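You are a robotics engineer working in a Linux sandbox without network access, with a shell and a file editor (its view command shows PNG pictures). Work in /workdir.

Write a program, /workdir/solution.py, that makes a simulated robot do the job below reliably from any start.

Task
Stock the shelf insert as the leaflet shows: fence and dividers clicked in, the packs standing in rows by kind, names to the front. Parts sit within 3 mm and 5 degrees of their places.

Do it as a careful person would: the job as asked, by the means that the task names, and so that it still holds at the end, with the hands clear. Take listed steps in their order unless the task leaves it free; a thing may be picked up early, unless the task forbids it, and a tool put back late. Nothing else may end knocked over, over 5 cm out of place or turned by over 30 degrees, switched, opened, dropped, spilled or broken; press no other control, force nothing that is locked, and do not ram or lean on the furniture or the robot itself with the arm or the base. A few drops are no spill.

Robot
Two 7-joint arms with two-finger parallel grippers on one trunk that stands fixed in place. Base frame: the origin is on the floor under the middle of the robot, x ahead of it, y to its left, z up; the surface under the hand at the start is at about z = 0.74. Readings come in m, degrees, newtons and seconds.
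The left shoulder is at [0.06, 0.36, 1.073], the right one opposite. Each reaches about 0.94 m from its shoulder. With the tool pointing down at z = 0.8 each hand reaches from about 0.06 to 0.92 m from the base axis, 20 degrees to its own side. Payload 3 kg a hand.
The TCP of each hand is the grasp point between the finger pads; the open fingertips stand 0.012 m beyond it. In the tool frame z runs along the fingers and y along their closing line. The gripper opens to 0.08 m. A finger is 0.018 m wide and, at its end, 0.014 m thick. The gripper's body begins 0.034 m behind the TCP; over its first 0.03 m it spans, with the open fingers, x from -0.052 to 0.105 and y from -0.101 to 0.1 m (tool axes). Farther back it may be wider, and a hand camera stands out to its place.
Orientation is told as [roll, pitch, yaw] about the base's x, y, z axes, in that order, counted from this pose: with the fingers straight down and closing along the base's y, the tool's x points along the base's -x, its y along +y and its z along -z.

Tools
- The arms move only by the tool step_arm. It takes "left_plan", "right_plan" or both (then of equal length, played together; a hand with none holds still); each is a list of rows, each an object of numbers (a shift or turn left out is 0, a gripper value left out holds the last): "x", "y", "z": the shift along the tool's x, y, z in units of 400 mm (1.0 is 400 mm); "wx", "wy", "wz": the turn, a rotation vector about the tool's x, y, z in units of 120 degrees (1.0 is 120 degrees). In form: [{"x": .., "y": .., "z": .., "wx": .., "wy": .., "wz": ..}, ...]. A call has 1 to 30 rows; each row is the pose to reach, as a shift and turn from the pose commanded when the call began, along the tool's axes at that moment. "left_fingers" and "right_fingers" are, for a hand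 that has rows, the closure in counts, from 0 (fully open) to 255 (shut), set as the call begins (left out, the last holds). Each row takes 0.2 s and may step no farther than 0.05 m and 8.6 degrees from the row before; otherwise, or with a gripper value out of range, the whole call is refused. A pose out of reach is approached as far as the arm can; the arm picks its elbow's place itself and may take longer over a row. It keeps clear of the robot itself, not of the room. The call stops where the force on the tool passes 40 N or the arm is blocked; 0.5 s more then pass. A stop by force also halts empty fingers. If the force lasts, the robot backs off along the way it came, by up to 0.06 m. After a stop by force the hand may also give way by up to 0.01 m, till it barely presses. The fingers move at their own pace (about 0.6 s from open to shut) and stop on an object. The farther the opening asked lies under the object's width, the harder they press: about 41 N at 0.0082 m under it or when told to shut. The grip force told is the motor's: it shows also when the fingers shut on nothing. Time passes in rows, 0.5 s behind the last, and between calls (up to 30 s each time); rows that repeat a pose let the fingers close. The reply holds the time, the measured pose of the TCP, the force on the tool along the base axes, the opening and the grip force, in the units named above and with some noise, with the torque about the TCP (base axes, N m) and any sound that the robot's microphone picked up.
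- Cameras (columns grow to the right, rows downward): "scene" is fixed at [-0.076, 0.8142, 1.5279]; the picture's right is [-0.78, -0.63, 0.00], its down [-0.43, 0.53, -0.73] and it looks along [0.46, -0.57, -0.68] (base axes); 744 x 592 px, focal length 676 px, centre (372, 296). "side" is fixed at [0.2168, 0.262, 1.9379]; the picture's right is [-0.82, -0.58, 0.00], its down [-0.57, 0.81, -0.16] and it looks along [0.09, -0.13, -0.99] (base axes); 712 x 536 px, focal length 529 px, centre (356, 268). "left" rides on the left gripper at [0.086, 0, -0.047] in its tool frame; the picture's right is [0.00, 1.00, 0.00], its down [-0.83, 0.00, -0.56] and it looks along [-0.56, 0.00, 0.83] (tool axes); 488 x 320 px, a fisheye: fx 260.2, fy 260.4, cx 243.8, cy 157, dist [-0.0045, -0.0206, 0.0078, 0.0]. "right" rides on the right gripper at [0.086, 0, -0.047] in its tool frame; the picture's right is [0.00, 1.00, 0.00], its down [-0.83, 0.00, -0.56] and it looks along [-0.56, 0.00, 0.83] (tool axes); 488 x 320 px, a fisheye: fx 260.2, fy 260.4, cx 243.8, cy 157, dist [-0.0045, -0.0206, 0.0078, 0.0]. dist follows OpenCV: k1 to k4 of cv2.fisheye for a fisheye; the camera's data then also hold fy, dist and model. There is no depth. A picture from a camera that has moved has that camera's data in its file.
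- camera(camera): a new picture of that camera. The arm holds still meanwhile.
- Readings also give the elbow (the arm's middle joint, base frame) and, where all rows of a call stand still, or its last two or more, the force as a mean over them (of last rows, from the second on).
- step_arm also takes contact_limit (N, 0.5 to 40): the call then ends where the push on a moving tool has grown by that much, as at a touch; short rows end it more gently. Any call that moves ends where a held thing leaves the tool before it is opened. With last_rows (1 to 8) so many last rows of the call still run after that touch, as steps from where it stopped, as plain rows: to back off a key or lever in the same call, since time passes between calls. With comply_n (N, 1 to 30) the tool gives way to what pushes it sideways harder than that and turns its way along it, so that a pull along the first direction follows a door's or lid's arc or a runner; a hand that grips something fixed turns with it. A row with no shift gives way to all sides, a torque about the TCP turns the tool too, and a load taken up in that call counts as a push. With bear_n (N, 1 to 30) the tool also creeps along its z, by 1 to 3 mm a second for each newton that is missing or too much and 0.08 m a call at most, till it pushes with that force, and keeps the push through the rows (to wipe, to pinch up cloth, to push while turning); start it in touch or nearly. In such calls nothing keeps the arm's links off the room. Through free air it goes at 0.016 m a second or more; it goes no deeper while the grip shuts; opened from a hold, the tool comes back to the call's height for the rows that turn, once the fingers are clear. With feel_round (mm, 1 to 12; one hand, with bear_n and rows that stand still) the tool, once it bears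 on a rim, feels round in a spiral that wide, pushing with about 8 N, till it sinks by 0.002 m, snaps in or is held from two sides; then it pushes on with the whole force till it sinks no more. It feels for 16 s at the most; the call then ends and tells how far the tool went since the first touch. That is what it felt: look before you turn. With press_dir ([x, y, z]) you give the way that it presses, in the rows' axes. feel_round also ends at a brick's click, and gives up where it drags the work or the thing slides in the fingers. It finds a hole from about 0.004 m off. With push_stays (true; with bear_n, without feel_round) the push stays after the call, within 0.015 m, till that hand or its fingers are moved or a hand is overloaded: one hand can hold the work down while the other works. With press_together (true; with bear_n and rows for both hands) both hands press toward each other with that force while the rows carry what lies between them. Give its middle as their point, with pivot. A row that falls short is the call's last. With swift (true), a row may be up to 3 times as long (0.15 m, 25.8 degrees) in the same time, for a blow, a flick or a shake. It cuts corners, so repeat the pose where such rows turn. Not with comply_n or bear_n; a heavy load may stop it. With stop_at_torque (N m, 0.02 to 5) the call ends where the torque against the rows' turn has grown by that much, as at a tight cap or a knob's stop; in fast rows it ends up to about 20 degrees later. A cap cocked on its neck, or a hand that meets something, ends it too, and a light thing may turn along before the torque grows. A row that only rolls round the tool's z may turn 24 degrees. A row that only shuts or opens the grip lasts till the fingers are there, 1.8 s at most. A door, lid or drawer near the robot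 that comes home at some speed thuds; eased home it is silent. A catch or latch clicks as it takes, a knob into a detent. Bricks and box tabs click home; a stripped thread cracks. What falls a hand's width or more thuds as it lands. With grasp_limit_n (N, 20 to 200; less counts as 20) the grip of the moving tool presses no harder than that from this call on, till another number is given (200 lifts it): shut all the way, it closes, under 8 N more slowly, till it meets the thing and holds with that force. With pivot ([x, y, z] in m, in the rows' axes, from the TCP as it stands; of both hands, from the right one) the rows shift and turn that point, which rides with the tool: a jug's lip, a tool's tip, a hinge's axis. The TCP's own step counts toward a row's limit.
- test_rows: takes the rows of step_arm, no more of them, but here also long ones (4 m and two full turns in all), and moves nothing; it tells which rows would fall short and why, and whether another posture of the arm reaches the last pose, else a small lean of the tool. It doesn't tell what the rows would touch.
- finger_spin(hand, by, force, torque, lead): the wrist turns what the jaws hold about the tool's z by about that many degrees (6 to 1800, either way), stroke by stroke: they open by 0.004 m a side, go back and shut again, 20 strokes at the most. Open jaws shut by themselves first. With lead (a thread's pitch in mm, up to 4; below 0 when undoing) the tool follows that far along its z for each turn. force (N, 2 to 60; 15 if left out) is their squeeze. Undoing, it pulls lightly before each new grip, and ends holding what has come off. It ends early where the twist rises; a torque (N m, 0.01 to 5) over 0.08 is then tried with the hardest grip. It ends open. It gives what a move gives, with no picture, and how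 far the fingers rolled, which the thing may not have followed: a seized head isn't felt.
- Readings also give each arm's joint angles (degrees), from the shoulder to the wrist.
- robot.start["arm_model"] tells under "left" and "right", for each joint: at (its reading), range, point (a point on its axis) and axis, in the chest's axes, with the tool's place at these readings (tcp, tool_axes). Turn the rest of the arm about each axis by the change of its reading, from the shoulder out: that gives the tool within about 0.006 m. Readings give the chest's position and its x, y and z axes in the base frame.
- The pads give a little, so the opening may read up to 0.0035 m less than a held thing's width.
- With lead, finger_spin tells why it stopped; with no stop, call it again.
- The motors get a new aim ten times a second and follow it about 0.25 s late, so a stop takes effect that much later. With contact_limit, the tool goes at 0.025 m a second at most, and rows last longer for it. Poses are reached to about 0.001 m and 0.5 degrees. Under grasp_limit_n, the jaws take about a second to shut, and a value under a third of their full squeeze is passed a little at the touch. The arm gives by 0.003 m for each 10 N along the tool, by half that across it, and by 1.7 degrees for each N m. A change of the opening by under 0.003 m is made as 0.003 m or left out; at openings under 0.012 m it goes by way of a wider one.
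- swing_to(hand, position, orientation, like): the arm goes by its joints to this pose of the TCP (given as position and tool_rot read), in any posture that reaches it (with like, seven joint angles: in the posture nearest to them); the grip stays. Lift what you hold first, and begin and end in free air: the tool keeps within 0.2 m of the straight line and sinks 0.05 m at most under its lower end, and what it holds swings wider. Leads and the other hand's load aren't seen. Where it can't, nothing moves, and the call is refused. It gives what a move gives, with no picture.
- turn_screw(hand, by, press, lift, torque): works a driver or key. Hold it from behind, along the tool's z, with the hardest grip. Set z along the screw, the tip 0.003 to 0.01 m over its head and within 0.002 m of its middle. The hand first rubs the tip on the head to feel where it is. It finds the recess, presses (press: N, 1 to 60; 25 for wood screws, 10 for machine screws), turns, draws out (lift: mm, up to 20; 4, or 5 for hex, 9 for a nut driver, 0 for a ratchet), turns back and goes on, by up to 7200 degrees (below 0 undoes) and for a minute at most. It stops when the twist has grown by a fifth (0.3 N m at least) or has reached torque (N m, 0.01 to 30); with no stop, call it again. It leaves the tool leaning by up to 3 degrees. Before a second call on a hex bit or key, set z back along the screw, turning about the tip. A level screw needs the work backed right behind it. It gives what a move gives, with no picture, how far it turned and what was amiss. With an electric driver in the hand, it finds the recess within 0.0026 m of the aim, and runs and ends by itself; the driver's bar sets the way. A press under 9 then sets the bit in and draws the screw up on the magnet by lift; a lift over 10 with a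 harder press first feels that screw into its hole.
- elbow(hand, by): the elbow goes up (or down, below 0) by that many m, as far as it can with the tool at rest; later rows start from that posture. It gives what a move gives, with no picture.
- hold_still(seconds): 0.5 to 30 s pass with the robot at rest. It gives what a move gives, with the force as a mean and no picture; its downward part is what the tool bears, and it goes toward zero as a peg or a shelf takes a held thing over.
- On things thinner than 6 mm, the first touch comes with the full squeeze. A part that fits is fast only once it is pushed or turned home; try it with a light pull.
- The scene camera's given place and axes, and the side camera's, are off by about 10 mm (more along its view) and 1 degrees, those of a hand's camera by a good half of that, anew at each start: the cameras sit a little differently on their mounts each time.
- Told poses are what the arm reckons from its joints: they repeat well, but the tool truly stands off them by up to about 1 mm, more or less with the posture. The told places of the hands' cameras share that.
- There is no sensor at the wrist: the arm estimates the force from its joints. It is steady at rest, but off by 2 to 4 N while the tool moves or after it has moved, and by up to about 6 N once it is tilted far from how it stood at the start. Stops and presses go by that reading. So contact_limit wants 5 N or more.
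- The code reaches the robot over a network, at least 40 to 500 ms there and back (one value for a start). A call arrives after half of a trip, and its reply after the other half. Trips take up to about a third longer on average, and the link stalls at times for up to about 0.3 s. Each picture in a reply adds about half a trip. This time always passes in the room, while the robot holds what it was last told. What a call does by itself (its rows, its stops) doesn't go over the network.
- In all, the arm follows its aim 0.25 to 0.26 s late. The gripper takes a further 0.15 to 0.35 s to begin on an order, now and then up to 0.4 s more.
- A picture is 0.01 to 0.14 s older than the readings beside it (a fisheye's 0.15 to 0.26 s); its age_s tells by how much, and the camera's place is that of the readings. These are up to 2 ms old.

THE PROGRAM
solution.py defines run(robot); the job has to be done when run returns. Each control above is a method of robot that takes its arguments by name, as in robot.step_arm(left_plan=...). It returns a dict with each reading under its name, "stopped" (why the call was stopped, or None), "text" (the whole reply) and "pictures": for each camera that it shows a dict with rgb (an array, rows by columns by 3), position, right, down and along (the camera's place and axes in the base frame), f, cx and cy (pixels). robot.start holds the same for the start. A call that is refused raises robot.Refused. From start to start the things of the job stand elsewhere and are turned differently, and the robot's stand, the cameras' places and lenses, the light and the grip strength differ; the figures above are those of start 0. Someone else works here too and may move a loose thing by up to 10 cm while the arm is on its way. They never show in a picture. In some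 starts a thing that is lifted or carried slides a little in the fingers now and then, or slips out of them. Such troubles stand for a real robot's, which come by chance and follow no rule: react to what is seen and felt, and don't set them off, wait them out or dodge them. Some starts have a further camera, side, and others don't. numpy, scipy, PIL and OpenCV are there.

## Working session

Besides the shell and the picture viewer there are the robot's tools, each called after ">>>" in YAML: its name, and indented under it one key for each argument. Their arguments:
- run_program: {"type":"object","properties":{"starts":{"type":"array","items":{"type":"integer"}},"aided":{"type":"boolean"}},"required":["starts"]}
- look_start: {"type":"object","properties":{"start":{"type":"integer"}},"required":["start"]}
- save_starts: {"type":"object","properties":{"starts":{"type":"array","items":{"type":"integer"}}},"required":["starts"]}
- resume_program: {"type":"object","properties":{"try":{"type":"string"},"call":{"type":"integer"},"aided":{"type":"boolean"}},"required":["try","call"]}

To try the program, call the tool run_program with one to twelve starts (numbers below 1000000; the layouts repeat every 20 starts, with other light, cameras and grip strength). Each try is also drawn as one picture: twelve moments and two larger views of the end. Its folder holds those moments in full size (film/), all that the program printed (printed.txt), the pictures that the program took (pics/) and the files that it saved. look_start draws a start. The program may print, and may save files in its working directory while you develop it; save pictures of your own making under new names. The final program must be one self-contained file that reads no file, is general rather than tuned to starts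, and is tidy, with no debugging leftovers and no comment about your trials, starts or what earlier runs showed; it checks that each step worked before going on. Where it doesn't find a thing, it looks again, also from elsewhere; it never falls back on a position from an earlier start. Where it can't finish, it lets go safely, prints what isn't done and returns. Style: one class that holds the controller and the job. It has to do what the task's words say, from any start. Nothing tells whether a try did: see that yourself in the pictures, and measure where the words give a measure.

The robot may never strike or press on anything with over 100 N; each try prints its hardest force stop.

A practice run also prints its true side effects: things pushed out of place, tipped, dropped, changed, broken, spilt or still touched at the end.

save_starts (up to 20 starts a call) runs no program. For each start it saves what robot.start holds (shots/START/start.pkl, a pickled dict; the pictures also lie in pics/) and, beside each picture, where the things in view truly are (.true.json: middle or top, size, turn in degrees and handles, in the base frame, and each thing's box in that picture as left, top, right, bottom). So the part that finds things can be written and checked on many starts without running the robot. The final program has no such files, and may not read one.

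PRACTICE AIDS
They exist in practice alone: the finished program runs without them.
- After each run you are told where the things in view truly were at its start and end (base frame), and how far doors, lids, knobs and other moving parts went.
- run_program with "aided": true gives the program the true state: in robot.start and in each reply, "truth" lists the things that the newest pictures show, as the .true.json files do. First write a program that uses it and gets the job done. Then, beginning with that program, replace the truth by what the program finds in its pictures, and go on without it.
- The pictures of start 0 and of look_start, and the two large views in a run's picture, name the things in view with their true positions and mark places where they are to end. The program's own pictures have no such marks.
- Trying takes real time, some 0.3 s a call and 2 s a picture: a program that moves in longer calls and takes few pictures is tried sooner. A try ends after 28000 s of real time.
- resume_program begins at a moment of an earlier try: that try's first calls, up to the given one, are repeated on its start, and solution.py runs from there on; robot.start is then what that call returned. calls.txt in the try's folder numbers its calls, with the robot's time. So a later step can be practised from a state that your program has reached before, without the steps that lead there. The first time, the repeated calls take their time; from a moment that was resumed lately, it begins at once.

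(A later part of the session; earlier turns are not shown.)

>>> run_program:
  starts: [12,1,2,3,4,5]
  aided: true

```text
start 12: the program ran to its end; ended at 124 s after 71 calls; force stops 0; side effects: none; picture: runs/008_start12/film.png
truly, at the start (base frame, m): small day pack middle [0.353, 0.223, 0.779], turned 3.0 degrees; slim liner carton middle [0.483, 0.247, 0.774], turned 150.0 degrees; small night pack middle [0.362, 0.322, 0.779], turned 180.0 degrees; small day pack middle [0.61, 0.288, 0.779], turned 167.0 degrees; slim liner carton middle [0.489, 0.371, 0.774], turned 60.0 degrees; small day pack middle [0.62, 0.411, 0.779], turned 21.0 degrees; small night pack middle [0.323, -0.335, 0.779], turned 6.0 degrees; small day pack middle [0.524, -0.353, 0.779], turned -164.0 degrees; slim liner carton middle [0.38, -0.428, 0.774], turned 173.0 degrees; small day pack middle [0.519, -0.43, 0.779], turned -11.0 degrees; small night pack middle [0.452, -0.536, 0.779], turned 140.0 degrees; slim liner carton middle [0.592, -0.575, 0.774], turned -86.0 degrees; front fence middle [0.594, -0.034, 0.758], turned -86.0 degrees; lane divider middle [0.438, 0.166, 0.766], turned -95.0 degrees; lane divider middle [0.461, -0.273, 0.766], turned -89.0 degrees; shelf insert leaflet middle [0.791, -0.002, 0.873], turned -108.0 degrees
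truly, at the end (base frame, m): small day pack middle [0.353, 0.223, 0.779], turned 3.0 degrees; slim liner carton middle [0.482, 0.247, 0.774], turned 150.0 degrees; small night pack middle [0.362, 0.322, 0.779], turned 180.0 degrees; small day pack middle [0.61, 0.288, 0.779], turned 167.0 degrees; slim liner carton middle [0.489, 0.372, 0.774], turned 60.0 degrees; small day pack middle [0.625, 0.413, 0.779], turned 21.0 degrees; small night pack middle [0.323, -0.335, 0.779], turned 6.0 degrees; small day pack middle [0.516, -0.376, 0.757], turned 167.0 degrees; slim liner carton middle [0.38, -0.428, 0.774], turned 173.0 degrees; small day pack middle [0.526, -0.47, 0.757], turned -12.0 degrees; small night pack middle [0.379, -0.565, 0.779], turned 140.0 degrees; slim liner carton middle [0.591, -0.575, 0.774], turned -86.0 degrees; front fence middle [0.594, -0.034, 0.758], turned -86.0 degrees; lane divider middle [0.438, 0.166, 0.766], turned -95.0 degrees; lane divider middle [0.461, -0.273, 0.766], turned -89.0 degrees
'front fence', 'centre': [0.594, -0.034, 0.758], 'size': [0.336, 0.016, 0.036], 'yaw': -86.0, 'tilt': 0, 'foot_top_z': [0.74, 0.776]}, {'name': 'lane divider', 'centre': [0.438, 0.166, 0.766], 'size': [0.016, 0.201, 0.052], 'yaw': -95.0, 'tilt': 0, 'foot_top_z': [0.74, 0.792]}, {'name': 'lane divider', 'centre': [0.461, -0.273, 0.766], 'size': [0.016, 0.201, 0.052], 'yaw': -89.0, 'tilt': 0, 'foot_top_z': [0.74, 0.792]}, {'name': 'shelf insert', 'centre': [0.434, -0.05, 0.761], 'size': [0.346, 0.249, 0.042], 'yaw': -90.0, 'tilt': 0, 'foot_top_z': [0.74, 0.782]}], 'pictures': {}}
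== slim liner carton left 4.1 0.028
  INHAND 10.5 [ 0.4  0.5 18.   0. ] z 0.792 w 0.0436
  MOVED 20.2 slim liner carton [0.482, 0.247, 0.776] 150.0 -> [0.482, 0.247, 0.774] 150.0 0
== small day pack left 21.7 0.012
  INHAND 26.8 [-0.2 -0.6 38.8  0. ] z 0.8188 w 0.0343
  MOVED 35.7 small day pack [0.61, 0.288, 0.782] 167.0 -> [0.61, 0.288, 0.779] 167.0 0
== slim liner carton left 36.8 0.028
  INHAND 43.0 [-0.6  0.3 17.5  0. ] z 0.7915 w 0.0436
  MOVED 51.8 slim liner carton [0.489, 0.372, 0.777] 60.0 -> [0.489, 0.372, 0.774] 60.0 0
== small day pack left 53.1 0.012
  INHAND 58.2 [-0.5  0.1 38.8  0. ] z 0.8188 w 0.0343
  MOVED 68.1 small day pack [0.621, 0.411, 0.782] 21.0 -> [0.625, 0.413, 0.779] 21.0 0
== small day pack right 71.1 0.028
  INHAND 76.4 [-0.1 -0.3 23.   0. ] z 0.803 w 0.0347
  INHAND 77.8 [ 0.2 -1.  53.5  5. ] z 0.9075 w 0.0353
STOP stopped in row 1 (right hand): the held thing left the tool; the commanded pose is now the measured one
  INHAND 78.5 [ 14.2 -29.3 151.6  90. ] z 0.9086 w 0.0109
  MOVED 78.5 small day pack [0.519, -0.43, 0.779] -11.0 -> [0.525, -0.472, 0.758] -12.0 89
  MOVED 78.5 small night pack [0.452, -0.536, 0.779] 140.0 -> [0.448, -0.542, 0.779] 140.0 0
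  MOVED 80.2 small day pack [0.525, -0.472, 0.758] -12.0 -> [0.526, -0.47, 0.757] -12.0 90
LOST {'name': 'small day pack', 'centre': [0.516, -0.376, 0.757], 'size': [0.097, 0.035, 0.079], 'yaw': 167.0, 'tilt': 90, 'foot_top_z': [0.74, 0.775]}
== small night pack right 82.6 0.012
  MOVED 84.5 small night pack [0.448, -0.542, 0.779] 140.0 -> [0.382, -0.563, 0.779] 140.0 0
  INHAND 89.0 [ 1.  -0.3 38.5  0. ] z 0.8185 w 0.0561
  MOVED 101.7 small night pack [0.382, -0.562, 0.783] 140.0 -> [0.379, -0.565, 0.779] 140.0 0
== slim liner carton right 102.8 0.028
  INHAND 108.2 [ 0.1  0.  17.7  0. ] z 0.7917 w 0.0436
  MOVED 119.8 slim liner carton [0.592, -0.575, 0.776] -86.0 -> [0.591, -0.575, 0.774] -86.0 0

start 1: the program ran to its end; ended at 190 s after 105 calls; force stops 1, the hardest at 40 N; side effects: none; picture: runs/008_start1/film.png
truly, at the start (base frame, m): small day pack middle [0.506, 0.269, 0.779], turned -16.0 degrees; slim liner carton middle [0.793, 0.225, 0.774], turned 110.0 degrees; small night pack middle [0.483, 0.361, 0.779], turned 175.0 degrees; small day pack middle [0.693, 0.357, 0.779], turned -179.0 degrees; slim liner carton middle [0.413, 0.519, 0.774], turned -38.0 degrees; small day pack middle [0.541, 0.49, 0.779], turned -27.0 degrees; small night pack middle [0.492, -0.286, 0.779], turned 5.0 degrees; small day pack middle [0.611, -0.293, 0.779], turned -174.0 degrees; slim liner carton middle [0.461, -0.365, 0.774], turned -179.0 degrees; small day pack middle [0.582, -0.383, 0.779], turned -167.0 degrees; small night pack middle [0.506, -0.476, 0.779], turned -145.0 degrees; slim liner carton middle [0.735, -0.267, 0.774], turned -44.0 degrees; front fence middle [0.707, -0.002, 0.758], turned -82.0 degrees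; lane divider middle [0.487, 0.205, 0.766], turned -92.0 degrees; lane divider middle [0.533, -0.212, 0.766], turned -96.0 degrees; shelf insert middle [0.534, 0.0, 0.761], turned -90.0 degrees
truly, at the end (base frame, m): small day pack middle [0.505, 0.269, 0.779], turned -15.0 degrees; slim liner carton middle [0.793, 0.225, 0.774], turned 110.0 degrees; small night pack middle [0.485, 0.362, 0.779], turned 175.0 degrees; small day pack middle [0.694, 0.357, 0.779], turned -179.0 degrees; slim liner carton middle [0.413, 0.519, 0.774], turned -38.0 degrees; small day pack middle [0.541, 0.49, 0.779], turned -27.0 degrees; small night pack middle [0.49, -0.288, 0.779], turned 4.0 degrees; small day pack middle [0.611, -0.293, 0.779], turned -174.0 degrees; slim liner carton middle [0.461, -0.365, 0.774], turned -179.0 degrees; small day pack middle [0.582, -0.384, 0.779], turned -167.0 degrees; small night pack middle [0.504, -0.473, 0.779], turned -146.0 degrees; slim liner carton middle [0.734, -0.268, 0.774], turned -44.0 degrees; front fence middle [0.707, -0.002, 0.758], turned -82.0 degrees; lane divider middle [0.487, 0.205, 0.766], turned -92.0 degrees; lane divider middle [0.533, -0.212, 0.766], turned -96.0 degrees
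me': 'lane divider', 'centre': [0.533, -0.212, 0.766], 'size': [0.016, 0.201, 0.052], 'yaw': -96.0, 'tilt': 0, 'foot_top_z': [0.74, 0.792]}], 'pictures': {}}
== small day pack left 3.8 0.028
  INHAND 10.3 [ 0.4  0.8 23.   0. ] z 0.803 w 0.0346
  MOVED 19.3 small day pack [0.506, 0.27, 0.781] -15.0 -> [0.505, 0.269, 0.779] -15.0 0
== small night pack left 20.6 0.012
  INHAND 25.1 [-0.2  0.9 39.6  0. ] z 0.8186 w 0.0562
  MOVED 34.1 small night pack [0.483, 0.362, 0.782] 176.0 -> [0.485, 0.362, 0.779] 175.0 0
== small day pack left 35.3 0.028
  INHAND 40.2 [-0.5  1.2 22.9  0. ] z 0.8029 w 0.0346
  MOVED 50.0 small day pack [0.693, 0.358, 0.781] -179.0 -> [0.694, 0.357, 0.779] -179.0 0
== slim liner carton left 51.4 0.012
  INHAND 57.1 [-0.2  0.2 34.3  0. ] z 0.8083 w 0.0433
  MOVED 67.9 slim liner carton [0.413, 0.519, 0.776] -38.0 -> [0.413, 0.519, 0.774] -38.0 0
== small day pack left 69.0 0.028
  INHAND 75.1 [-0.4 -0.1 24.7  0. ] z 0.8037 w 0.0346
  INHAND 79.8 [-2.2  0.5 24.1  1. ] z 0.9081 w 0.0346
  MOVED 87.4 small day pack [0.542, 0.49, 0.781] -26.0 -> [0.541, 0.49, 0.779] -27.0 0
== small night pack right 90.3 0.012
  INHAND 95.2 [ 0.7  0.2 39.1  0. ] z 0.8191 w 0.0562
  MOVED 105.0 small night pack [0.491, -0.286, 0.782] 5.0 -> [0.491, -0.289, 0.779] 5.0 0
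== small day pack right 106.2 0.028
  INHAND 110.7 [-0.6  0.3 23.   0. ] z 0.803 w 0.0346
  MOVED 119.9 small day pack [0.612, -0.293, 0.782] -174.0 -> [0.611, -0.293, 0.779] -174.0 0
== slim liner carton right 121.3 0.012
STOP stopped in row 3 (right hand): the force on the tool passed its limit at 40 N (the readings are from after the stop); the commanded pose is now the measured one
  INHAND 127.9 [-0.  -0.1 54.6  0. ] z 0.8286 w 0.0
  INHAND 129.2 [ -1.    0.5 139.2   0. ] z 0.9132 w 0.0
LOST {'name': 'slim liner carton', 'centre': [0.461, -0.365, 0.774], 'size': [0.094, 0.045, 0.068], 'yaw': -179.0, 'tilt': 0, 'foot_top_z': [0.74, 0.808]}
== small day pack right 132.5 0.028
  INHAND 137.0 [-1.2 -0.3 22.7  0. ] z 0.8027 w 0.0346
  MOVED 146.5 small day pack [0.582, -0.384, 0.782] -167.0 -> [0.582, -0.384, 0.779] -167.0 0
== small night pack right 147.9 0.012
  INHAND 154.5 [-1.4 -0.1 40.3  0. ] z 0.8193 w 0.0562
  MOVED 166.8 small night pack [0.506, -0.476, 0.782] -145.0 -> [0.504, -0.473, 0.779] -146.0 0
== slim liner carton right 168.1 0.028
  INHAND 176.1 [-0.5  0.6 18.2  0. ] z 0.7922 w 0.0426
  MOVED 185.6 slim liner carton [0.735, -0.268, 0.777] -44.0 -> [0.734, -0.268, 0.774] -44.0 0

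start 2: the program ran to its end; ended at 139 s after 83 calls; force stops 0; side effects: none; picture: runs/008_start2/film.png
truly, at the start (base frame, m): small day pack middle [0.324, 0.226, 0.779], turned 2.0 degrees; slim liner carton middle [0.62, 0.296, 0.774], turned -6.0 degrees; small night pack middle [0.34, 0.365, 0.779], turned -174.0 degrees; small day pack middle [0.577, 0.376, 0.779], turned -174.0 degrees; slim liner carton middle [0.313, 0.456, 0.774], turned -15.0 degrees; small day pack middle [0.488, 0.47, 0.779], turned -25.0 degrees; small night pack middle [0.312, -0.301, 0.779], turned 0.0 degrees; small day pack middle [0.459, -0.289, 0.779], turned 5.0 degrees; slim liner carton middle [0.336, -0.565, 0.774], turned 9.0 degrees; small day pack middle [0.542, -0.367, 0.779], turned 22.0 degrees; small night pack middle [0.391, -0.401, 0.779], turned -81.0 degrees; slim liner carton middle [0.491, -0.473, 0.774], turned 80.0 degrees; front fence middle [0.6, -0.019, 0.758], turned -89.0 degrees; lane divider middle [0.49, 0.229, 0.766], turned -95.0 degrees; lane divider middle [0.449, -0.209, 0.766], turned -92.0 degrees; shelf insert middle [0.434, 0.0, 0.761], turned -90.0 degrees
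truly, at the end (base frame, m): small day pack middle [0.324, 0.226, 0.779], turned 2.0 degrees; slim liner carton middle [0.62, 0.296, 0.774], turned -6.0 degrees; small night pack middle [0.34, 0.365, 0.779], turned -174.0 degrees; small day pack middle [0.576, 0.376, 0.779], turned -174.0 degrees; slim liner carton middle [0.313, 0.456, 0.774], turned -15.0 degrees; small day pack middle [0.489, 0.47, 0.779], turned -25.0 degrees; small night pack middle [0.312, -0.301, 0.779], turned 0.0 degrees; small day pack middle [0.459, -0.29, 0.779], turned 6.0 degrees; slim liner carton middle [0.335, -0.565, 0.774], turned 9.0 degrees; small day pack middle [0.543, -0.366, 0.779], turned 22.0 degrees; small night pack middle [0.328, -0.398, 0.779], turned -80.0 degrees; slim liner carton middle [0.491, -0.473, 0.774], turned 80.0 degrees; front fence middle [0.6, -0.019, 0.758], turned -89.0 degrees; lane divider middle [0.49, 0.229, 0.766], turned -95.0 degrees; lane divider middle [0.449, -0.209, 0.766], turned -92.0 degrees
size': [0.097, 0.035, 0.079], 'yaw': 22.0, 'tilt': 0, 'foot_top_z': [0.74, 0.819]}, {'name': 'small night pack', 'centre': [0.391, -0.401, 0.779], 'size': [0.095, 0.057, 0.079], 'yaw': -81.0, 'tilt': 0, 'foot_top_z': [0.74, 0.819]}, {'name': 'slim liner carton', 'centre': [0.491, -0.473, 0.774], 'size': [0.094, 0.045, 0.068], 'yaw': 80.0, 'tilt': 0, 'foot_top_z': [0.74, 0.808]}, {'name': 'front fence', 'centre': [0.6, -0.019, 0.758], 'size': [0.336, 0.016, 0.036], 'yaw': -89.0, 'tilt': 0, 'foot_top_z': [0.74, 0.776]}, {'name': 'lane divider', 'centre': [0.49, 0.229, 0.766], 'size': [0.016, 0.201, 0.052], 'yaw': -95.0, 'tilt': 0, 'foot_top_z': [0.74, 0.792]}, {'name': 'lane divider', 'centre': [0.449, -0.209, 0.766], 'size': [0.016, 0.201, 0.052], 'yaw':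 -92.0, 'tilt': 0, 'foot_top_z': [0.74, 0.792]}, {'name': 'shelf insert', 'centre': [0.434, 0.0, 0.761], 'size': [0.346, 0.249, 0.042], 'yaw': -90.0, 'tilt': 0, 'foot_top_z': [0.74, 0.782]}], 'pictures': {}}
== slim liner carton left 3.1 0.028
  INHAND 8.6 [-0.2 -0.4 17.7  0. ] z 0.7917 w 0.0437
  MOVED 16.7 slim liner carton [0.621, 0.296, 0.776] -6.0 -> [0.62, 0.296, 0.774] -6.0 0
== small day pack left 17.9 0.012
  INHAND 22.0 [ 1.   0.1 39.7  0. ] z 0.8187 w 0.034
  MOVED 30.4 small day pack [0.576, 0.376, 0.782] -174.0 -> [0.576, 0.376, 0.779] -174.0 0
== small day pack left 31.6 0.028
  INHAND 36.1 [-0.3 -0.5 23.5  0. ] z 0.8025 w 0.0348
  MOVED 47.0 small day pack [0.489, 0.47, 0.783] -25.0 -> [0.489, 0.47, 0.779] -25.0 0
== small day pack right 49.5 0.012
  INHAND 54.3 [ 0.  -0.1 39.2  0. ] z 0.8192 w 0.034
  MOVED 62.3 small day pack [0.459, -0.289, 0.782] 5.0 -> [0.459, -0.29, 0.779] 6.0 0
== slim liner carton right 63.3 0.028
  INHAND 68.4 [ 1.   0.1 18.3  0. ] z 0.7923 w 0.0437
  MOVED 79.1 slim liner carton [0.335, -0.565, 0.776] 9.0 -> [0.335, -0.565, 0.774] 9.0 0
== small day pack right 80.4 0.012
  INHAND 85.7 [-0.5  0.2 39.   0. ] z 0.819 w 0.034
  MOVED 93.8 small day pack [0.542, -0.367, 0.781] 22.0 -> [0.543, -0.366, 0.779] 22.0 0
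== small night pack right 94.8 0.028
  MOVED 98.1 small night pack [0.391, -0.401, 0.779] -81.0 -> [0.328, -0.397, 0.779] -80.0 0
  INHAND 104.7 [ 0.1  0.  24.2  0. ] z 0.8032 w 0.0566
  MOVED 113.6 small night pack [0.327, -0.397, 0.781] -80.0 -> [0.328, -0.398, 0.779] -80.0 0
== slim liner carton right 114.8 0.012
  INHAND 123.5 [-0.2 -0.1 33.9  0. ] z 0.8079 w 0.0433
  MOVED 133.2 slim liner carton [0.491, -0.472, 0.776] 80.0 -> [0.491, -0.473, 0.774] 80.0 0

start 3: the program ran to its end; ended at 170 s after 97 calls; force stops 0; side effects: none; picture: runs/008_start3/film.png
truly, at the start (base frame, m): small day pack middle [0.409, 0.335, 0.779], turned -172.0 degrees; slim liner carton middle [0.685, 0.381, 0.774], turned -98.0 degrees; small night pack middle [0.369, 0.457, 0.779], turned -162.0 degrees; small day pack middle [0.528, 0.41, 0.779], turned -83.0 degrees; slim liner carton middle [0.355, 0.585, 0.774], turned -129.0 degrees; small day pack middle [0.609, 0.517, 0.779], turned -20.0 degrees; small night pack middle [0.385, -0.239, 0.779], turned 4.0 degrees; small day pack middle [0.5, -0.236, 0.779], turned 176.0 degrees; slim liner carton middle [0.333, -0.332, 0.774], turned 169.0 degrees; small day pack middle [0.49, -0.326, 0.779], turned -16.0 degrees; small night pack middle [0.381, -0.441, 0.779], turned -165.0 degrees; slim liner carton middle [0.696, -0.24, 0.774], turned 91.0 degrees; front fence middle [0.606, 0.003, 0.758], turned -87.0 degrees; lane divider middle [0.473, 0.27, 0.766], turned -90.0 degrees; lane divider middle [0.423, -0.169, 0.766], turned -97.0 degrees; shelf insert middle [0.435, 0.05, 0.761], turned -90.0 degrees
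truly, at the end (base frame, m): small day pack middle [0.409, 0.335, 0.779], turned -172.0 degrees; slim liner carton middle [0.685, 0.381, 0.774], turned -98.0 degrees; small night pack middle [0.303, 0.42, 0.779], turned -161.0 degrees; small day pack middle [0.527, 0.411, 0.779], turned -83.0 degrees; slim liner carton middle [0.355, 0.585, 0.774], turned -129.0 degrees; small day pack middle [0.611, 0.525, 0.779], turned -20.0 degrees; small night pack middle [0.385, -0.239, 0.779], turned 4.0 degrees; small day pack middle [0.5, -0.236, 0.779], turned 176.0 degrees; slim liner carton middle [0.333, -0.332, 0.774], turned 169.0 degrees; small day pack middle [0.491, -0.326, 0.779], turned -16.0 degrees; small night pack middle [0.381, -0.438, 0.779], turned -167.0 degrees; slim liner carton middle [0.696, -0.24, 0.774], turned 91.0 degrees; front fence middle [0.606, 0.003, 0.758], turned -87.0 degrees; lane divider middle [0.473, 0.27, 0.766], turned -90.0 degrees; lane divider middle [0.423, -0.169, 0.766], turned -97.0 degrees
_top_z': [0.74, 0.792]}, {'name': 'lane divider', 'centre': [0.423, -0.169, 0.766], 'size': [0.016, 0.201, 0.052], 'yaw': -97.0, 'tilt': 0, 'foot_top_z': [0.74, 0.792]}, {'name': 'shelf insert', 'centre': [0.435, 0.05, 0.761], 'size': [0.346, 0.249, 0.042], 'yaw': -90.0, 'tilt': 0, 'foot_top_z': [0.74, 0.782]}], 'pictures': {}}
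== small day pack left 3.6 0.028
  INHAND 9.5 [ 0.   0.1 22.9  0. ] z 0.8029 w 0.0345
  MOVED 18.0 small day pack [0.409, 0.335, 0.782] -172.0 -> [0.409, 0.335, 0.779] -172.0 0
== slim liner carton left 19.2 0.012
  INHAND 25.2 [ 0.1 -0.1 34.2  0. ] z 0.8082 w 0.0432
  INHAND 32.4 [-0.1  0.4 37.7  0. ] z 0.9127 w 0.0432
== small day pack left 36.1 0.028
  INHAND 44.8 [ 0.  -0.5 22.7  0. ] z 0.8027 w 0.0345
  MOVED 54.3 small day pack [0.528, 0.41, 0.782] -83.0 -> [0.527, 0.411, 0.779] -83.0 0
== slim liner carton left 55.5 0.012
  MOVED 59.8 small night pack [0.369, 0.457, 0.779] -162.0 -> [0.303, 0.42, 0.779] -161.0 0
  INHAND 63.0 [-0.9  0.1 33.9  0. ] z 0.8079 w 0.0435
  MOVED 74.0 slim liner carton [0.355, 0.585, 0.776] -129.0 -> [0.355, 0.585, 0.774] -129.0 0
== small day pack left 75.0 0.028
  INHAND 82.0 [-0.5 -0.2 24.1  0. ] z 0.8031 w 0.0345
STOP stopped in row 3 (left hand): the held thing left the tool; the commanded pose is now the measured one
  INHAND 83.3 [-1.000e-01  1.060e+01  1.279e+02  3.000e+00] z 0.9079 w 0.0186
  INHAND 85.0 [  0.3   8.3 129.1   0. ] z 0.9081 w 0.0
LOST {'name': 'small day pack', 'centre': [0.611, 0.525, 0.779], 'size': [0.097, 0.035, 0.079], 'yaw': -20.0, 'tilt': 0, 'foot_top_z': [0.74, 0.819]}
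== small night pack right 88.1 0.012
  INHAND 93.8 [ 0.7  0.  39.6  0. ] z 0.8186 w 0.0561
  MOVED 102.2 small night pack [0.385, -0.239, 0.783] 4.0 -> [0.385, -0.239, 0.779] 4.0 0
== small day pack right 104.0 0.028
  INHAND 109.1 [ 0.3  0.7 24.7  0. ] z 0.8037 w 0.0345
  MOVED 117.5 small day pack [0.5, -0.235, 0.781] 176.0 -> [0.5, -0.236, 0.779] 176.0 0
== small day pack right 118.7 0.012
  INHAND 123.1 [-0.2  0.2 39.4  0. ] z 0.8194 w 0.0343
  MOVED 131.5 small day pack [0.491, -0.326, 0.782] -16.0 -> [0.491, -0.326, 0.779] -16.0 0
== small night pack right 132.5 0.028
  INHAND 137.2 [ 1.   0.6 23.3  0. ] z 0.8033 w 0.0566
  MOVED 147.4 small night pack [0.381, -0.44, 0.781] -165.0 -> [0.381, -0.438, 0.779] -167.0 0
== slim liner carton right 148.6 0.012
  INHAND 156.8 [ 0.1 -0.2 34.1  0. ] z 0.8081 w 0.0432
  MOVED 165.2 slim liner carton [0.696, -0.24, 0.776] 91.0 -> [0.696, -0.24, 0.774] 91.0 0

start 4: the program ran to its end; ended at 188 s after 108 calls; force stops 0; side effects: none; picture: runs/008_start4/film.png
truly, at the start (base frame, m): small day pack middle [0.444, 0.226, 0.779], turned -6.0 degrees; slim liner carton middle [0.834, 0.152, 0.774], turned -163.0 degrees; small night pack middle [0.446, 0.319, 0.779], turned -176.0 degrees; small day pack middle [0.589, 0.229, 0.779], turned 167.0 degrees; slim liner carton middle [0.611, 0.503, 0.774], turned -46.0 degrees; small day pack middle [0.658, 0.344, 0.779], turned 23.0 degrees; small night pack middle [0.439, -0.332, 0.779], turned 5.0 degrees; small day pack middle [0.582, -0.337, 0.779], turned 25.0 degrees; slim liner carton middle [0.424, -0.42, 0.774], turned 165.0 degrees; small day pack middle [0.619, -0.459, 0.779], turned 1.0 degrees; small night pack middle [0.461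, -0.539, 0.779], turned 51.0 degrees; slim liner carton middle [0.615, -0.565, 0.774], turned 143.0 degrees; front fence middle [0.709, -0.006, 0.758], turned -89.0 degrees; lane divider middle [0.571, 0.167, 0.766], turned -96.0 degrees; lane divider middle [0.518, -0.263, 0.766], turned -89.0 degrees; shelf insert middle [0.534, -0.05, 0.761], turned -90.0 degrees
truly, at the end (base frame, m): small day pack middle [0.444, 0.226, 0.779], turned -6.0 degrees; slim liner carton middle [0.834, 0.152, 0.774], turned -163.0 degrees; small night pack middle [0.447, 0.319, 0.779], turned -176.0 degrees; small day pack middle [0.59, 0.229, 0.779], turned 167.0 degrees; slim liner carton middle [0.612, 0.503, 0.774], turned -46.0 degrees; small day pack middle [0.657, 0.345, 0.779], turned 24.0 degrees; small night pack middle [0.439, -0.332, 0.779], turned 5.0 degrees; small day pack middle [0.582, -0.337, 0.779], turned 25.0 degrees; slim liner carton middle [0.423, -0.421, 0.774], turned 165.0 degrees; small day pack middle [0.618, -0.459, 0.779], turned 1.0 degrees; small night pack middle [0.462, -0.539, 0.779], turned 52.0 degrees; slim liner carton middle [0.615, -0.566, 0.774], turned 143.0 degrees; front fence middle [0.709, -0.006, 0.758], turned -89.0 degrees; lane divider middle [0.571, 0.167, 0.766], turned -96.0 degrees; lane divider middle [0.518, -0.263, 0.766], turned -89.0 degrees
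], 'yaw': -89.0, 'tilt': 0, 'foot_top_z': [0.74, 0.776]}, {'name': 'lane divider', 'centre': [0.571, 0.167, 0.766], 'size': [0.016, 0.201, 0.052], 'yaw': -96.0, 'tilt': 0, 'foot_top_z': [0.74, 0.792]}, {'name': 'lane divider', 'centre': [0.518, -0.263, 0.766], 'size': [0.016, 0.201, 0.052], 'yaw': -89.0, 'tilt': 0, 'foot_top_z': [0.74, 0.792]}, {'name': 'shelf insert', 'centre': [0.534, -0.05, 0.761], 'size': [0.346, 0.249, 0.042], 'yaw': -90.0, 'tilt': 0, 'foot_top_z': [0.74, 0.782]}], 'pictures': {}}
== small day pack left 2.8 0.028
  INHAND 9.1 [ 0.  -0.2 23.7  0. ] z 0.8027 w 0.0346
  MOVED 17.8 small day pack [0.444, 0.226, 0.782] -6.0 -> [0.444, 0.226, 0.779] -6.0 0
== small night pack left 19.1 0.012
  INHAND 23.9 [-0.2 -0.5 38.9  0. ] z 0.8189 w 0.0564
  MOVED 32.8 small night pack [0.446, 0.319, 0.782] -176.0 -> [0.447, 0.319, 0.779] -176.0 0
== small day pack left 33.9 0.028
  INHAND 38.9 [ 0.3 -0.2 23.6  0. ] z 0.8026 w 0.0346
  MOVED 47.9 small day pack [0.589, 0.229, 0.782] 167.0 -> [0.59, 0.229, 0.779] 167.0 0
== slim liner carton left 49.2 0.012
  INHAND 54.8 [-0.1  0.4 33.6  0. ] z 0.8076 w 0.0435
  MOVED 65.6 slim liner carton [0.612, 0.503, 0.777] -46.0 -> [0.612, 0.503, 0.774] -46.0 0
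== small day pack left 66.7 0.028
  INHAND 72.9 [-0.1 -0.1 24.   0. ] z 0.803 w 0.0346
  MOVED 82.1 small day pack [0.659, 0.344, 0.781] 23.0 -> [0.657, 0.345, 0.779] 24.0 0
== small night pack right 85.6 0.012
  INHAND 90.7 [-0.  -0.3 39.3  0. ] z 0.8193 w 0.0564
  MOVED 99.5 small night pack [0.439, -0.332, 0.781] 5.0 -> [0.439, -0.332, 0.779] 5.0 0
== small day pack right 100.6 0.028
  INHAND 105.5 [ 0.2  0.2 22.8  0. ] z 0.8028 w 0.0346
  MOVED 114.5 small day pack [0.582, -0.337, 0.782] 25.0 -> [0.582, -0.337, 0.779] 25.0 0
== slim liner carton right 115.8 0.012
  INHAND 121.0 [ 0.8 -0.  34.1  0. ] z 0.8081 w 0.0435
  MOVED 130.6 slim liner carton [0.424, -0.421, 0.776] 165.0 -> [0.423, -0.421, 0.774] 165.0 0
== small day pack right 131.7 0.028
  INHAND 137.6 [ 0.3  0.1 23.4  0. ] z 0.8034 w 0.0346
  MOVED 148.2 small day pack [0.618, -0.459, 0.781] 1.0 -> [0.618, -0.459, 0.779] 1.0 0
== small night pack right 149.6 0.012
  INHAND 155.2 [-0.7  0.2 38.7  0. ] z 0.8187 w 0.0564
  MOVED 166.0 small night pack [0.461, -0.538, 0.782] 51.0 -> [0.462, -0.539, 0.779] 52.0 0
== slim liner carton right 167.2 0.028
  INHAND 173.6 [-0.5 -0.2 17.8  0. ] z 0.7918 w 0.0435
  MOVED 184.9 slim liner carton [0.615, -0.566, 0.776] 143.0 -> [0.615, -0.566, 0.774] 143.0 0

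start 5: the program ran to its end; ended at 132 s after 81 calls; force stops 0; side effects: none; picture: runs/008_start5/film.png
truly, at the start (base frame, m): small day pack middle [0.394, 0.328, 0.779], turned 13.0 degrees; slim liner carton middle [0.647, 0.318, 0.774], turned -103.0 degrees; small night pack middle [0.359, 0.408, 0.779], turned -172.0 degrees; small day pack middle [0.507, 0.408, 0.779], turned -174.0 degrees; slim liner carton middle [0.321, 0.555, 0.774], turned 82.0 degrees; small day pack middle [0.433, 0.503, 0.779], turned 171.0 degrees; small night pack middle [0.37, -0.289, 0.779], turned -31.0 degrees; small day pack middle [0.501, -0.245, 0.779], turned -156.0 degrees; slim liner carton middle [0.619, -0.5, 0.774], turned 17.0 degrees; small day pack middle [0.59, -0.33, 0.779], turned 0.0 degrees; small night pack middle [0.385, -0.389, 0.779], turned -176.0 degrees; slim liner carton middle [0.685, -0.196, 0.774], turned -24.0 degrees; front fence middle [0.623, 0.056, 0.758], turned -94.0 degrees; lane divider middle [0.414, 0.259, 0.766], turned -94.0 degrees; lane divider middle [0.362, -0.154, 0.766], turned -94.0 degrees; shelf insert leaflet middle [0.81, 0.128, 0.873], turned -92.0 degrees
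truly, at the end (base frame, m): small day pack middle [0.394, 0.328, 0.779], turned 13.0 degrees; slim liner carton middle [0.646, 0.318, 0.774], turned -103.0 degrees; small night pack middle [0.359, 0.408, 0.779], turned -172.0 degrees; small day pack middle [0.508, 0.409, 0.779], turned -175.0 degrees; slim liner carton middle [0.321, 0.555, 0.774], turned 82.0 degrees; small day pack middle [0.433, 0.502, 0.779], turned 171.0 degrees; small night pack middle [0.37, -0.289, 0.779], turned -31.0 degrees; small day pack middle [0.502, -0.247, 0.779], turned -154.0 degrees; slim liner carton middle [0.619, -0.5, 0.774], turned 17.0 degrees; small day pack middle [0.59, -0.33, 0.779], turned 0.0 degrees; small night pack middle [0.385, -0.389, 0.779], turned -176.0 degrees; slim liner carton middle [0.685, -0.195, 0.774], turned -25.0 degrees; front fence middle [0.623, 0.056, 0.758], turned -94.0 degrees; lane divider middle [0.414, 0.259, 0.766], turned -94.0 degrees; lane divider middle [0.362, -0.154, 0.766], turned -94.0 degrees
 {'name': 'slim liner carton', 'centre': [0.619, -0.5, 0.774], 'size': [0.094, 0.045, 0.068], 'yaw': 17.0, 'tilt': 0, 'foot_top_z': [0.74, 0.808]}, {'name': 'small day pack', 'centre': [0.59, -0.33, 0.779], 'size': [0.097, 0.035, 0.079], 'yaw': 0.0, 'tilt': 0, 'foot_top_z': [0.74, 0.819]}, {'name': 'small night pack', 'centre': [0.385, -0.389, 0.779], 'size': [0.095, 0.057, 0.079], 'yaw': -176.0, 'tilt': 0, 'foot_top_z': [0.74, 0.819]}, {'name': 'slim liner carton', 'centre': [0.685, -0.196, 0.774], 'size': [0.094, 0.045, 0.068], 'yaw': -24.0, 'tilt': 0, 'foot_top_z': [0.74, 0.808]}, {'name': 'front fence', 'centre': [0.623, 0.056, 0.758], 'size': [0.336, 0.016, 0.036], 'yaw': -94.0, 'tilt': 0, 'foot_top_z': [0.74, 0.776]}, {'name': 'lane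 divider', 'centre': [0.414, 0.259, 0.766], 'size': [0.016, 0.201, 0.052], 'yaw': -94.0, 'tilt': 0, 'foot_top_z': [0.74, 0.792]}, {'name': 'lane divider', 'centre': [0.362, -0.154, 0.766], 'size': [0.016, 0.201, 0.052], 'yaw': -94.0, 'tilt': 0, 'foot_top_z': [0.74, 0.792]}, {'name': 'shelf insert', 'centre': [0.435, 0.05, 0.761], 'size': [0.346, 0.249, 0.042], 'yaw': -90.0, 'tilt': 0, 'foot_top_z': [0.74, 0.782]}], 'pictures': {}}
== small day pack left 3.0 0.028
  INHAND 8.7 [-0.8  0.1 22.3  0. ] z 0.8023 w 0.0346
  MOVED 16.9 small day pack [0.394, 0.328, 0.782] 13.0 -> [0.394, 0.328, 0.779] 13.0 0
== slim liner carton left 18.1 0.012
  INHAND 23.5 [ 0.4 -0.1 34.1  0. ] z 0.8081 w 0.0435
  MOVED 32.4 slim liner carton [0.647, 0.318, 0.776] -103.0 -> [0.646, 0.318, 0.774] -103.0 0
== small day pack left 33.4 0.028
  INHAND 38.9 [-0.4 -0.2 22.5  0. ] z 0.8025 w 0.0346
  MOVED 47.9 small day pack [0.507, 0.408, 0.782] -174.0 -> [0.508, 0.409, 0.779] -175.0 0
== small day pack left 49.2 0.012
  INHAND 53.4 [ 0.3 -0.2 40.4  0. ] z 0.8194 w 0.0342
  INHAND 57.8 [ 0.4 -0.5 43.4  0. ] z 0.9234 w 0.0339
== small day pack right 67.3 0.028
  INHAND 72.1 [ 0.1  0.1 23.5  0. ] z 0.8025 w 0.0346
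  MOVED 80.4 small day pack [0.501, -0.245, 0.782] -156.0 -> [0.502, -0.247, 0.779] -154.0 0
== slim liner carton right 81.6 0.012
  INHAND 88.6 [ 0.4 -0.  34.4  0. ] z 0.8084 w 0.0433
== small day pack right 100.4 0.028
  INHAND 105.5 [-0.   0.2 22.9  0. ] z 0.8029 w 0.0346
  MOVED 113.8 small day pack [0.59, -0.33, 0.781] 0.0 -> [0.59, -0.33, 0.779] 0.0 0
== slim liner carton right 115.0 0.012
  INHAND 119.8 [ 0.1 -0.  34.2  0. ] z 0.8082 w 0.0435
  MOVED 128.0 slim liner carton [0.685, -0.195, 0.776] -24.0 -> [0.685, -0.195, 0.774] -25.0 0
```

```bash
cd /workdir; for d in $(ls -d runs/* | tail -6); do echo "#### $d"; cat $d/printed.txt | cut -c1-170 | sed 's/small //;s/slim //'; done | awk '/^\{/{if(n++>1)next} {print}' | tr -s ' ' | sed ':a;N;$!ba;s/\n INHAND/ |/g'
```

```text
#### runs/008_start1
{'stopped': None, 'text': 'right hand would fall short: row 1, 2 (row 1: joint 2, 4 at its end (1 is at the shoulder); short by 0.047 m and 15.0 degrees; another posture 
{'stopped': None, 'text': 'every row is in reach', 'every row is in reach': '', 'truth': [{'name': 'day pack', 'centre': [0.506, 0.269, 0.779], 'size': [0.097, 0.03
== day pack left 3.8 0.028 | 10.3 [ 0.4 0.8 23. 0. ] z 0.803 w 0.0346
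 MOVED 19.3 day pack [0.506, 0.27, 0.781] -15.0 -> [0.505, 0.269, 0.779] -15.0 0
== night pack left 20.6 0.012 | 25.1 [-0.2 0.9 39.6 0. ] z 0.8186 w 0.0562
 MOVED 34.1 night pack [0.483, 0.362, 0.782] 176.0 -> [0.485, 0.362, 0.779] 175.0 0
== day pack left 35.3 0.028 | 40.2 [-0.5 1.2 22.9 0. ] z 0.8029 w 0.0346
 MOVED 50.0 day pack [0.693, 0.358, 0.781] -179.0 -> [0.694, 0.357, 0.779] -179.0 0
== liner carton left 51.4 0.012 | 57.1 [-0.2 0.2 34.3 0. ] z 0.8083 w 0.0433
 MOVED 67.9 liner carton [0.413, 0.519, 0.776] -38.0 -> [0.413, 0.519, 0.774] -38.0 0
== day pack left 69.0 0.028 | 75.1 [-0.4 -0.1 24.7 0. ] z 0.8037 w 0.0346 | 79.8 [-2.2 0.5 24.1 1. ] z 0.9081 w 0.0346
 MOVED 87.4 day pack [0.542, 0.49, 0.781] -26.0 -> [0.541, 0.49, 0.779] -27.0 0
== night pack right 90.3 0.012 | 95.2 [ 0.7 0.2 39.1 0. ] z 0.8191 w 0.0562
 MOVED 105.0 night pack [0.491, -0.286, 0.782] 5.0 -> [0.491, -0.289, 0.779] 5.0 0
== day pack right 106.2 0.028 | 110.7 [-0.6 0.3 23. 0. ] z 0.803 w 0.0346
 MOVED 119.9 day pack [0.612, -0.293, 0.782] -174.0 -> [0.611, -0.293, 0.779] -174.0 0
== liner carton right 121.3 0.012
STOP stopped in row 3 (right hand): the force on the tool passed its limit at 40 N (the readings are from after the stop); the commanded pose is now the measured one | 127.9 [-0. -0.1 54.6 0. ] z 0.8286 w 0.0 | 129.2 [ -1. 0.5 139.2 0. ] z 0.9132 w 0.0
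LOST {'name': 'liner carton', 'centre': [0.461, -0.365, 0.774], 'size': [0.094, 0.045, 0.068], 'yaw': -179.0, 'tilt': 0, 'foot_top_z': [0.74, 0.808]}
== day pack right 132.5 0.028 | 137.0 [-1.2 -0.3 22.7 0. ] z 0.8027 w 0.0346
 MOVED 146.5 day pack [0.582, -0.384, 0.782] -167.0 -> [0.582, -0.384, 0.779] -167.0 0
== night pack right 147.9 0.012 | 154.5 [-1.4 -0.1 40.3 0. ] z 0.8193 w 0.0562
 MOVED 166.8 night pack [0.506, -0.476, 0.782] -145.0 -> [0.504, -0.473, 0.779] -146.0 0
== liner carton right 168.1 0.028 | 176.1 [-0.5 0.6 18.2 0. ] z 0.7922 w 0.0426
 MOVED 185.6 liner carton [0.735, -0.268, 0.777] -44.0 -> [0.734, -0.268, 0.774] -44.0 0
#### runs/008_start12
== liner carton left 4.1 0.028 | 10.5 [ 0.4 0.5 18. 0. ] z 0.792 w 0.0436
 MOVED 20.2 liner carton [0.482, 0.247, 0.776] 150.0 -> [0.482, 0.247, 0.774] 150.0 0
== day pack left 21.7 0.012 | 26.8 [-0.2 -0.6 38.8 0. ] z 0.8188 w 0.0343
 MOVED 35.7 day pack [0.61, 0.288, 0.782] 167.0 -> [0.61, 0.288, 0.779] 167.0 0
== liner carton left 36.8 0.028 | 43.0 [-0.6 0.3 17.5 0. ] z 0.7915 w 0.0436
 MOVED 51.8 liner carton [0.489, 0.372, 0.777] 60.0 -> [0.489, 0.372, 0.774] 60.0 0
== day pack left 53.1 0.012 | 58.2 [-0.5 0.1 38.8 0. ] z 0.8188 w 0.0343
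 MOVED 68.1 day pack [0.621, 0.411, 0.782] 21.0 -> [0.625, 0.413, 0.779] 21.0 0
== day pack right 71.1 0.028 | 76.4 [-0.1 -0.3 23. 0. ] z 0.803 w 0.0347 | 77.8 [ 0.2 -1. 53.5 5. ] z 0.9075 w 0.0353
STOP stopped in row 1 (right hand): the held thing left the tool; the commanded pose is now the measured one | 78.5 [ 14.2 -29.3 151.6 90. ] z 0.9086 w 0.0109
 MOVED 78.5 day pack [0.519, -0.43, 0.779] -11.0 -> [0.525, -0.472, 0.758] -12.0 89
 MOVED 78.5 night pack [0.452, -0.536, 0.779] 140.0 -> [0.448, -0.542, 0.779] 140.0 0
 MOVED 80.2 day pack [0.525, -0.472, 0.758] -12.0 -> [0.526, -0.47, 0.757] -12.0 90
LOST {'name': 'day pack', 'centre': [0.516, -0.376, 0.757], 'size': [0.097, 0.035, 0.079], 'yaw': 167.0, 'tilt': 90, 'foot_top_z': [0.74, 0.775]}
== night pack right 82.6 0.012
 MOVED 84.5 night pack [0.448, -0.542, 0.779] 140.0 -> [0.382, -0.563, 0.779] 140.0 0 | 89.0 [ 1. -0.3 38.5 0. ] z 0.8185 w 0.0561
 MOVED 101.7 night pack [0.382, -0.562, 0.783] 140.0 -> [0.379, -0.565, 0.779] 140.0 0
== liner carton right 102.8 0.028 | 108.2 [ 0.1 0. 17.7 0. ] z 0.7917 w 0.0436
 MOVED 119.8 liner carton [0.592, -0.575, 0.776] -86.0 -> [0.591, -0.575, 0.774] -86.0 0
#### runs/008_start2
== liner carton left 3.1 0.028 | 8.6 [-0.2 -0.4 17.7 0. ] z 0.7917 w 0.0437
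 MOVED 16.7 liner carton [0.621, 0.296, 0.776] -6.0 -> [0.62, 0.296, 0.774] -6.0 0
== day pack left 17.9 0.012 | 22.0 [ 1. 0.1 39.7 0. ] z 0.8187 w 0.034
 MOVED 30.4 day pack [0.576, 0.376, 0.782] -174.0 -> [0.576, 0.376, 0.779] -174.0 0
== day pack left 31.6 0.028 | 36.1 [-0.3 -0.5 23.5 0. ] z 0.8025 w 0.0348
 MOVED 47.0 day pack [0.489, 0.47, 0.783] -25.0 -> [0.489, 0.47, 0.779] -25.0 0
== day pack right 49.5 0.012 | 54.3 [ 0. -0.1 39.2 0. ] z 0.8192 w 0.034
 MOVED 62.3 day pack [0.459, -0.289, 0.782] 5.0 -> [0.459, -0.29, 0.779] 6.0 0
== liner carton right 63.3 0.028 | 68.4 [ 1. 0.1 18.3 0. ] z 0.7923 w 0.0437
 MOVED 79.1 liner carton [0.335, -0.565, 0.776] 9.0 -> [0.335, -0.565, 0.774] 9.0 0
== day pack right 80.4 0.012 | 85.7 [-0.5 0.2 39. 0. ] z 0.819 w 0.034
 MOVED 93.8 day pack [0.542, -0.367, 0.781] 22.0 -> [0.543, -0.366, 0.779] 22.0 0
== night pack right 94.8 0.028
 MOVED 98.1 night pack [0.391, -0.401, 0.779] -81.0 -> [0.328, -0.397, 0.779] -80.0 0 | 104.7 [ 0.1 0. 24.2 0. ] z 0.8032 w 0.0566
 MOVED 113.6 night pack [0.327, -0.397, 0.781] -80.0 -> [0.328, -0.398, 0.779] -80.0 0
== liner carton right 114.8 0.012 | 123.5 [-0.2 -0.1 33.9 0. ] z 0.8079 w 0.0433
 MOVED 133.2 liner carton [0.491, -0.472, 0.776] 80.0 -> [0.491, -0.473, 0.774] 80.0 0
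#### runs/008_start3
== day pack left 3.6 0.028 | 9.5 [ 0. 0.1 22.9 0. ] z 0.8029 w 0.0345
 MOVED 18.0 day pack [0.409, 0.335, 0.782] -172.0 -> [0.409, 0.335, 0.779] -172.0 0
== liner carton left 19.2 0.012 | 25.2 [ 0.1 -0.1 34.2 0. ] z 0.8082 w 0.0432 | 32.4 [-0.1 0.4 37.7 0. ] z 0.9127 w 0.0432
== day pack left 36.1 0.028 | 44.8 [ 0. -0.5 22.7 0. ] z 0.8027 w 0.0345
 MOVED 54.3 day pack [0.528, 0.41, 0.782] -83.0 -> [0.527, 0.411, 0.779] -83.0 0
== liner carton left 55.5 0.012
 MOVED 59.8 night pack [0.369, 0.457, 0.779] -162.0 -> [0.303, 0.42, 0.779] -161.0 0 | 63.0 [-0.9 0.1 33.9 0. ] z 0.8079 w 0.0435
 MOVED 74.0 liner carton [0.355, 0.585, 0.776] -129.0 -> [0.355, 0.585, 0.774] -129.0 0
== day pack left 75.0 0.028 | 82.0 [-0.5 -0.2 24.1 0. ] z 0.8031 w 0.0345
STOP stopped in row 3 (left hand): the held thing left the tool; the commanded pose is now the measured one | 83.3 [-1.000e-01 1.060e+01 1.279e+02 3.000e+00] z 0.9079 w 0.0186 | 85.0 [ 0.3 8.3 129.1 0. ] z 0.9081 w 0.0
LOST {'name': 'day pack', 'centre': [0.611, 0.525, 0.779], 'size': [0.097, 0.035, 0.079], 'yaw': -20.0, 'tilt': 0, 'foot_top_z': [0.74, 0.819]}
== night pack right 88.1 0.012 | 93.8 [ 0.7 0. 39.6 0. ] z 0.8186 w 0.0561
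 MOVED 102.2 night pack [0.385, -0.239, 0.783] 4.0 -> [0.385, -0.239, 0.779] 4.0 0
== day pack right 104.0 0.028 | 109.1 [ 0.3 0.7 24.7 0. ] z 0.8037 w 0.0345
 MOVED 117.5 day pack [0.5, -0.235, 0.781] 176.0 -> [0.5, -0.236, 0.779] 176.0 0
== day pack right 118.7 0.012 | 123.1 [-0.2 0.2 39.4 0. ] z 0.8194 w 0.0343
 MOVED 131.5 day pack [0.491, -0.326, 0.782] -16.0 -> [0.491, -0.326, 0.779] -16.0 0
== night pack right 132.5 0.028 | 137.2 [ 1. 0.6 23.3 0. ] z 0.8033 w 0.0566
 MOVED 147.4 night pack [0.381, -0.44, 0.781] -165.0 -> [0.381, -0.438, 0.779] -167.0 0
== liner carton right 148.6 0.012 | 156.8 [ 0.1 -0.2 34.1 0. ] z 0.8081 w 0.0432
 MOVED 165.2 liner carton [0.696, -0.24, 0.776] 91.0 -> [0.696, -0.24, 0.774] 91.0 0
#### runs/008_start4
== day pack left 2.8 0.028 | 9.1 [ 0. -0.2 23.7 0. ] z 0.8027 w 0.0346
 MOVED 17.8 day pack [0.444, 0.226, 0.782] -6.0 -> [0.444, 0.226, 0.779] -6.0 0
== night pack left 19.1 0.012 | 23.9 [-0.2 -0.5 38.9 0. ] z 0.8189 w 0.0564
 MOVED 32.8 night pack [0.446, 0.319, 0.782] -176.0 -> [0.447, 0.319, 0.779] -176.0 0
== day pack left 33.9 0.028 | 38.9 [ 0.3 -0.2 23.6 0. ] z 0.8026 w 0.0346
 MOVED 47.9 day pack [0.589, 0.229, 0.782] 167.0 -> [0.59, 0.229, 0.779] 167.0 0
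== liner carton left 49.2 0.012 | 54.8 [-0.1 0.4 33.6 0. ] z 0.8076 w 0.0435
 MOVED 65.6 liner carton [0.612, 0.503, 0.777] -46.0 -> [0.612, 0.503, 0.774] -46.0 0
== day pack left 66.7 0.028 | 72.9 [-0.1 -0.1 24. 0. ] z 0.803 w 0.0346
 MOVED 82.1 day pack [0.659, 0.344, 0.781] 23.0 -> [0.657, 0.345, 0.779] 24.0 0
== night pack right 85.6 0.012 | 90.7 [-0. -0.3 39.3 0. ] z 0.8193 w 0.0564
 MOVED 99.5 night pack [0.439, -0.332, 0.781] 5.0 -> [0.439, -0.332, 0.779] 5.0 0
== day pack right 100.6 0.028 | 105.5 [ 0.2 0.2 22.8 0. ] z 0.8028 w 0.0346
 MOVED 114.5 day pack [0.582, -0.337, 0.782] 25.0 -> [0.582, -0.337, 0.779] 25.0 0
== liner carton right 115.8 0.012 | 121.0 [ 0.8 -0. 34.1 0. ] z 0.8081 w 0.0435
 MOVED 130.6 liner carton [0.424, -0.421, 0.776] 165.0 -> [0.423, -0.421, 0.774] 165.0 0
== day pack right 131.7 0.028 | 137.6 [ 0.3 0.1 23.4 0. ] z 0.8034 w 0.0346
 MOVED 148.2 day pack [0.618, -0.459, 0.781] 1.0 -> [0.618, -0.459, 0.779] 1.0 0
== night pack right 149.6 0.012 | 155.2 [-0.7 0.2 38.7 0. ] z 0.8187 w 0.0564
 MOVED 166.0 night pack [0.461, -0.538, 0.782] 51.0 -> [0.462, -0.539, 0.779] 52.0 0
== liner carton right 167.2 0.028 | 173.6 [-0.5 -0.2 17.8 0. ] z 0.7918 w 0.0435
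 MOVED 184.9 liner carton [0.615, -0.566, 0.776] 143.0 -> [0.615, -0.566, 0.774] 143.0 0
#### runs/008_start5
== day pack left 3.0 0.028 | 8.7 [-0.8 0.1 22.3 0. ] z 0.8023 w 0.0346
 MOVED 16.9 day pack [0.394, 0.328, 0.782] 13.0 -> [0.394, 0.328, 0.779] 13.0 0
== liner carton left 18.1 0.012 | 23.5 [ 0.4 -0.1 34.1 0. ] z 0.8081 w 0.0435
 MOVED 32.4 liner carton [0.647, 0.318, 0.776] -103.0 -> [0.646, 0.318, 0.774] -103.0 0
== day pack left 33.4 0.028 | 38.9 [-0.4 -0.2 22.5 0. ] z 0.8025 w 0.0346
 MOVED 47.9 day pack [0.507, 0.408, 0.782] -174.0 -> [0.508, 0.409, 0.779] -175.0 0
== day pack left 49.2 0.012 | 53.4 [ 0.3 -0.2 40.4 0. ] z 0.8194 w 0.0342 | 57.8 [ 0.4 -0.5 43.4 0. ] z 0.9234 w 0.0339
== day pack right 67.3 0.028 | 72.1 [ 0.1 0.1 23.5 0. ] z 0.8025 w 0.0346
 MOVED 80.4 day pack [0.501, -0.245, 0.782] -156.0 -> [0.502, -0.247, 0.779] -154.0 0
== liner carton right 81.6 0.012 | 88.6 [ 0.4 -0. 34.4 0. ] z 0.8084 w 0.0433
== day pack right 100.4 0.028 | 105.5 [-0. 0.2 22.9 0. ] z 0.8029 w 0.0346
 MOVED 113.8 day pack [0.59, -0.33, 0.781] 0.0 -> [0.59, -0.33, 0.779] 0.0 0
== liner carton right 115.0 0.012 | 119.8 [ 0.1 -0. 34.2 0. ] z 0.8082 w 0.0435
 MOVED 128.0 liner carton [0.685, -0.195, 0.776] -24.0 -> [0.685, -0.195, 0.774] -25.0 0
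```

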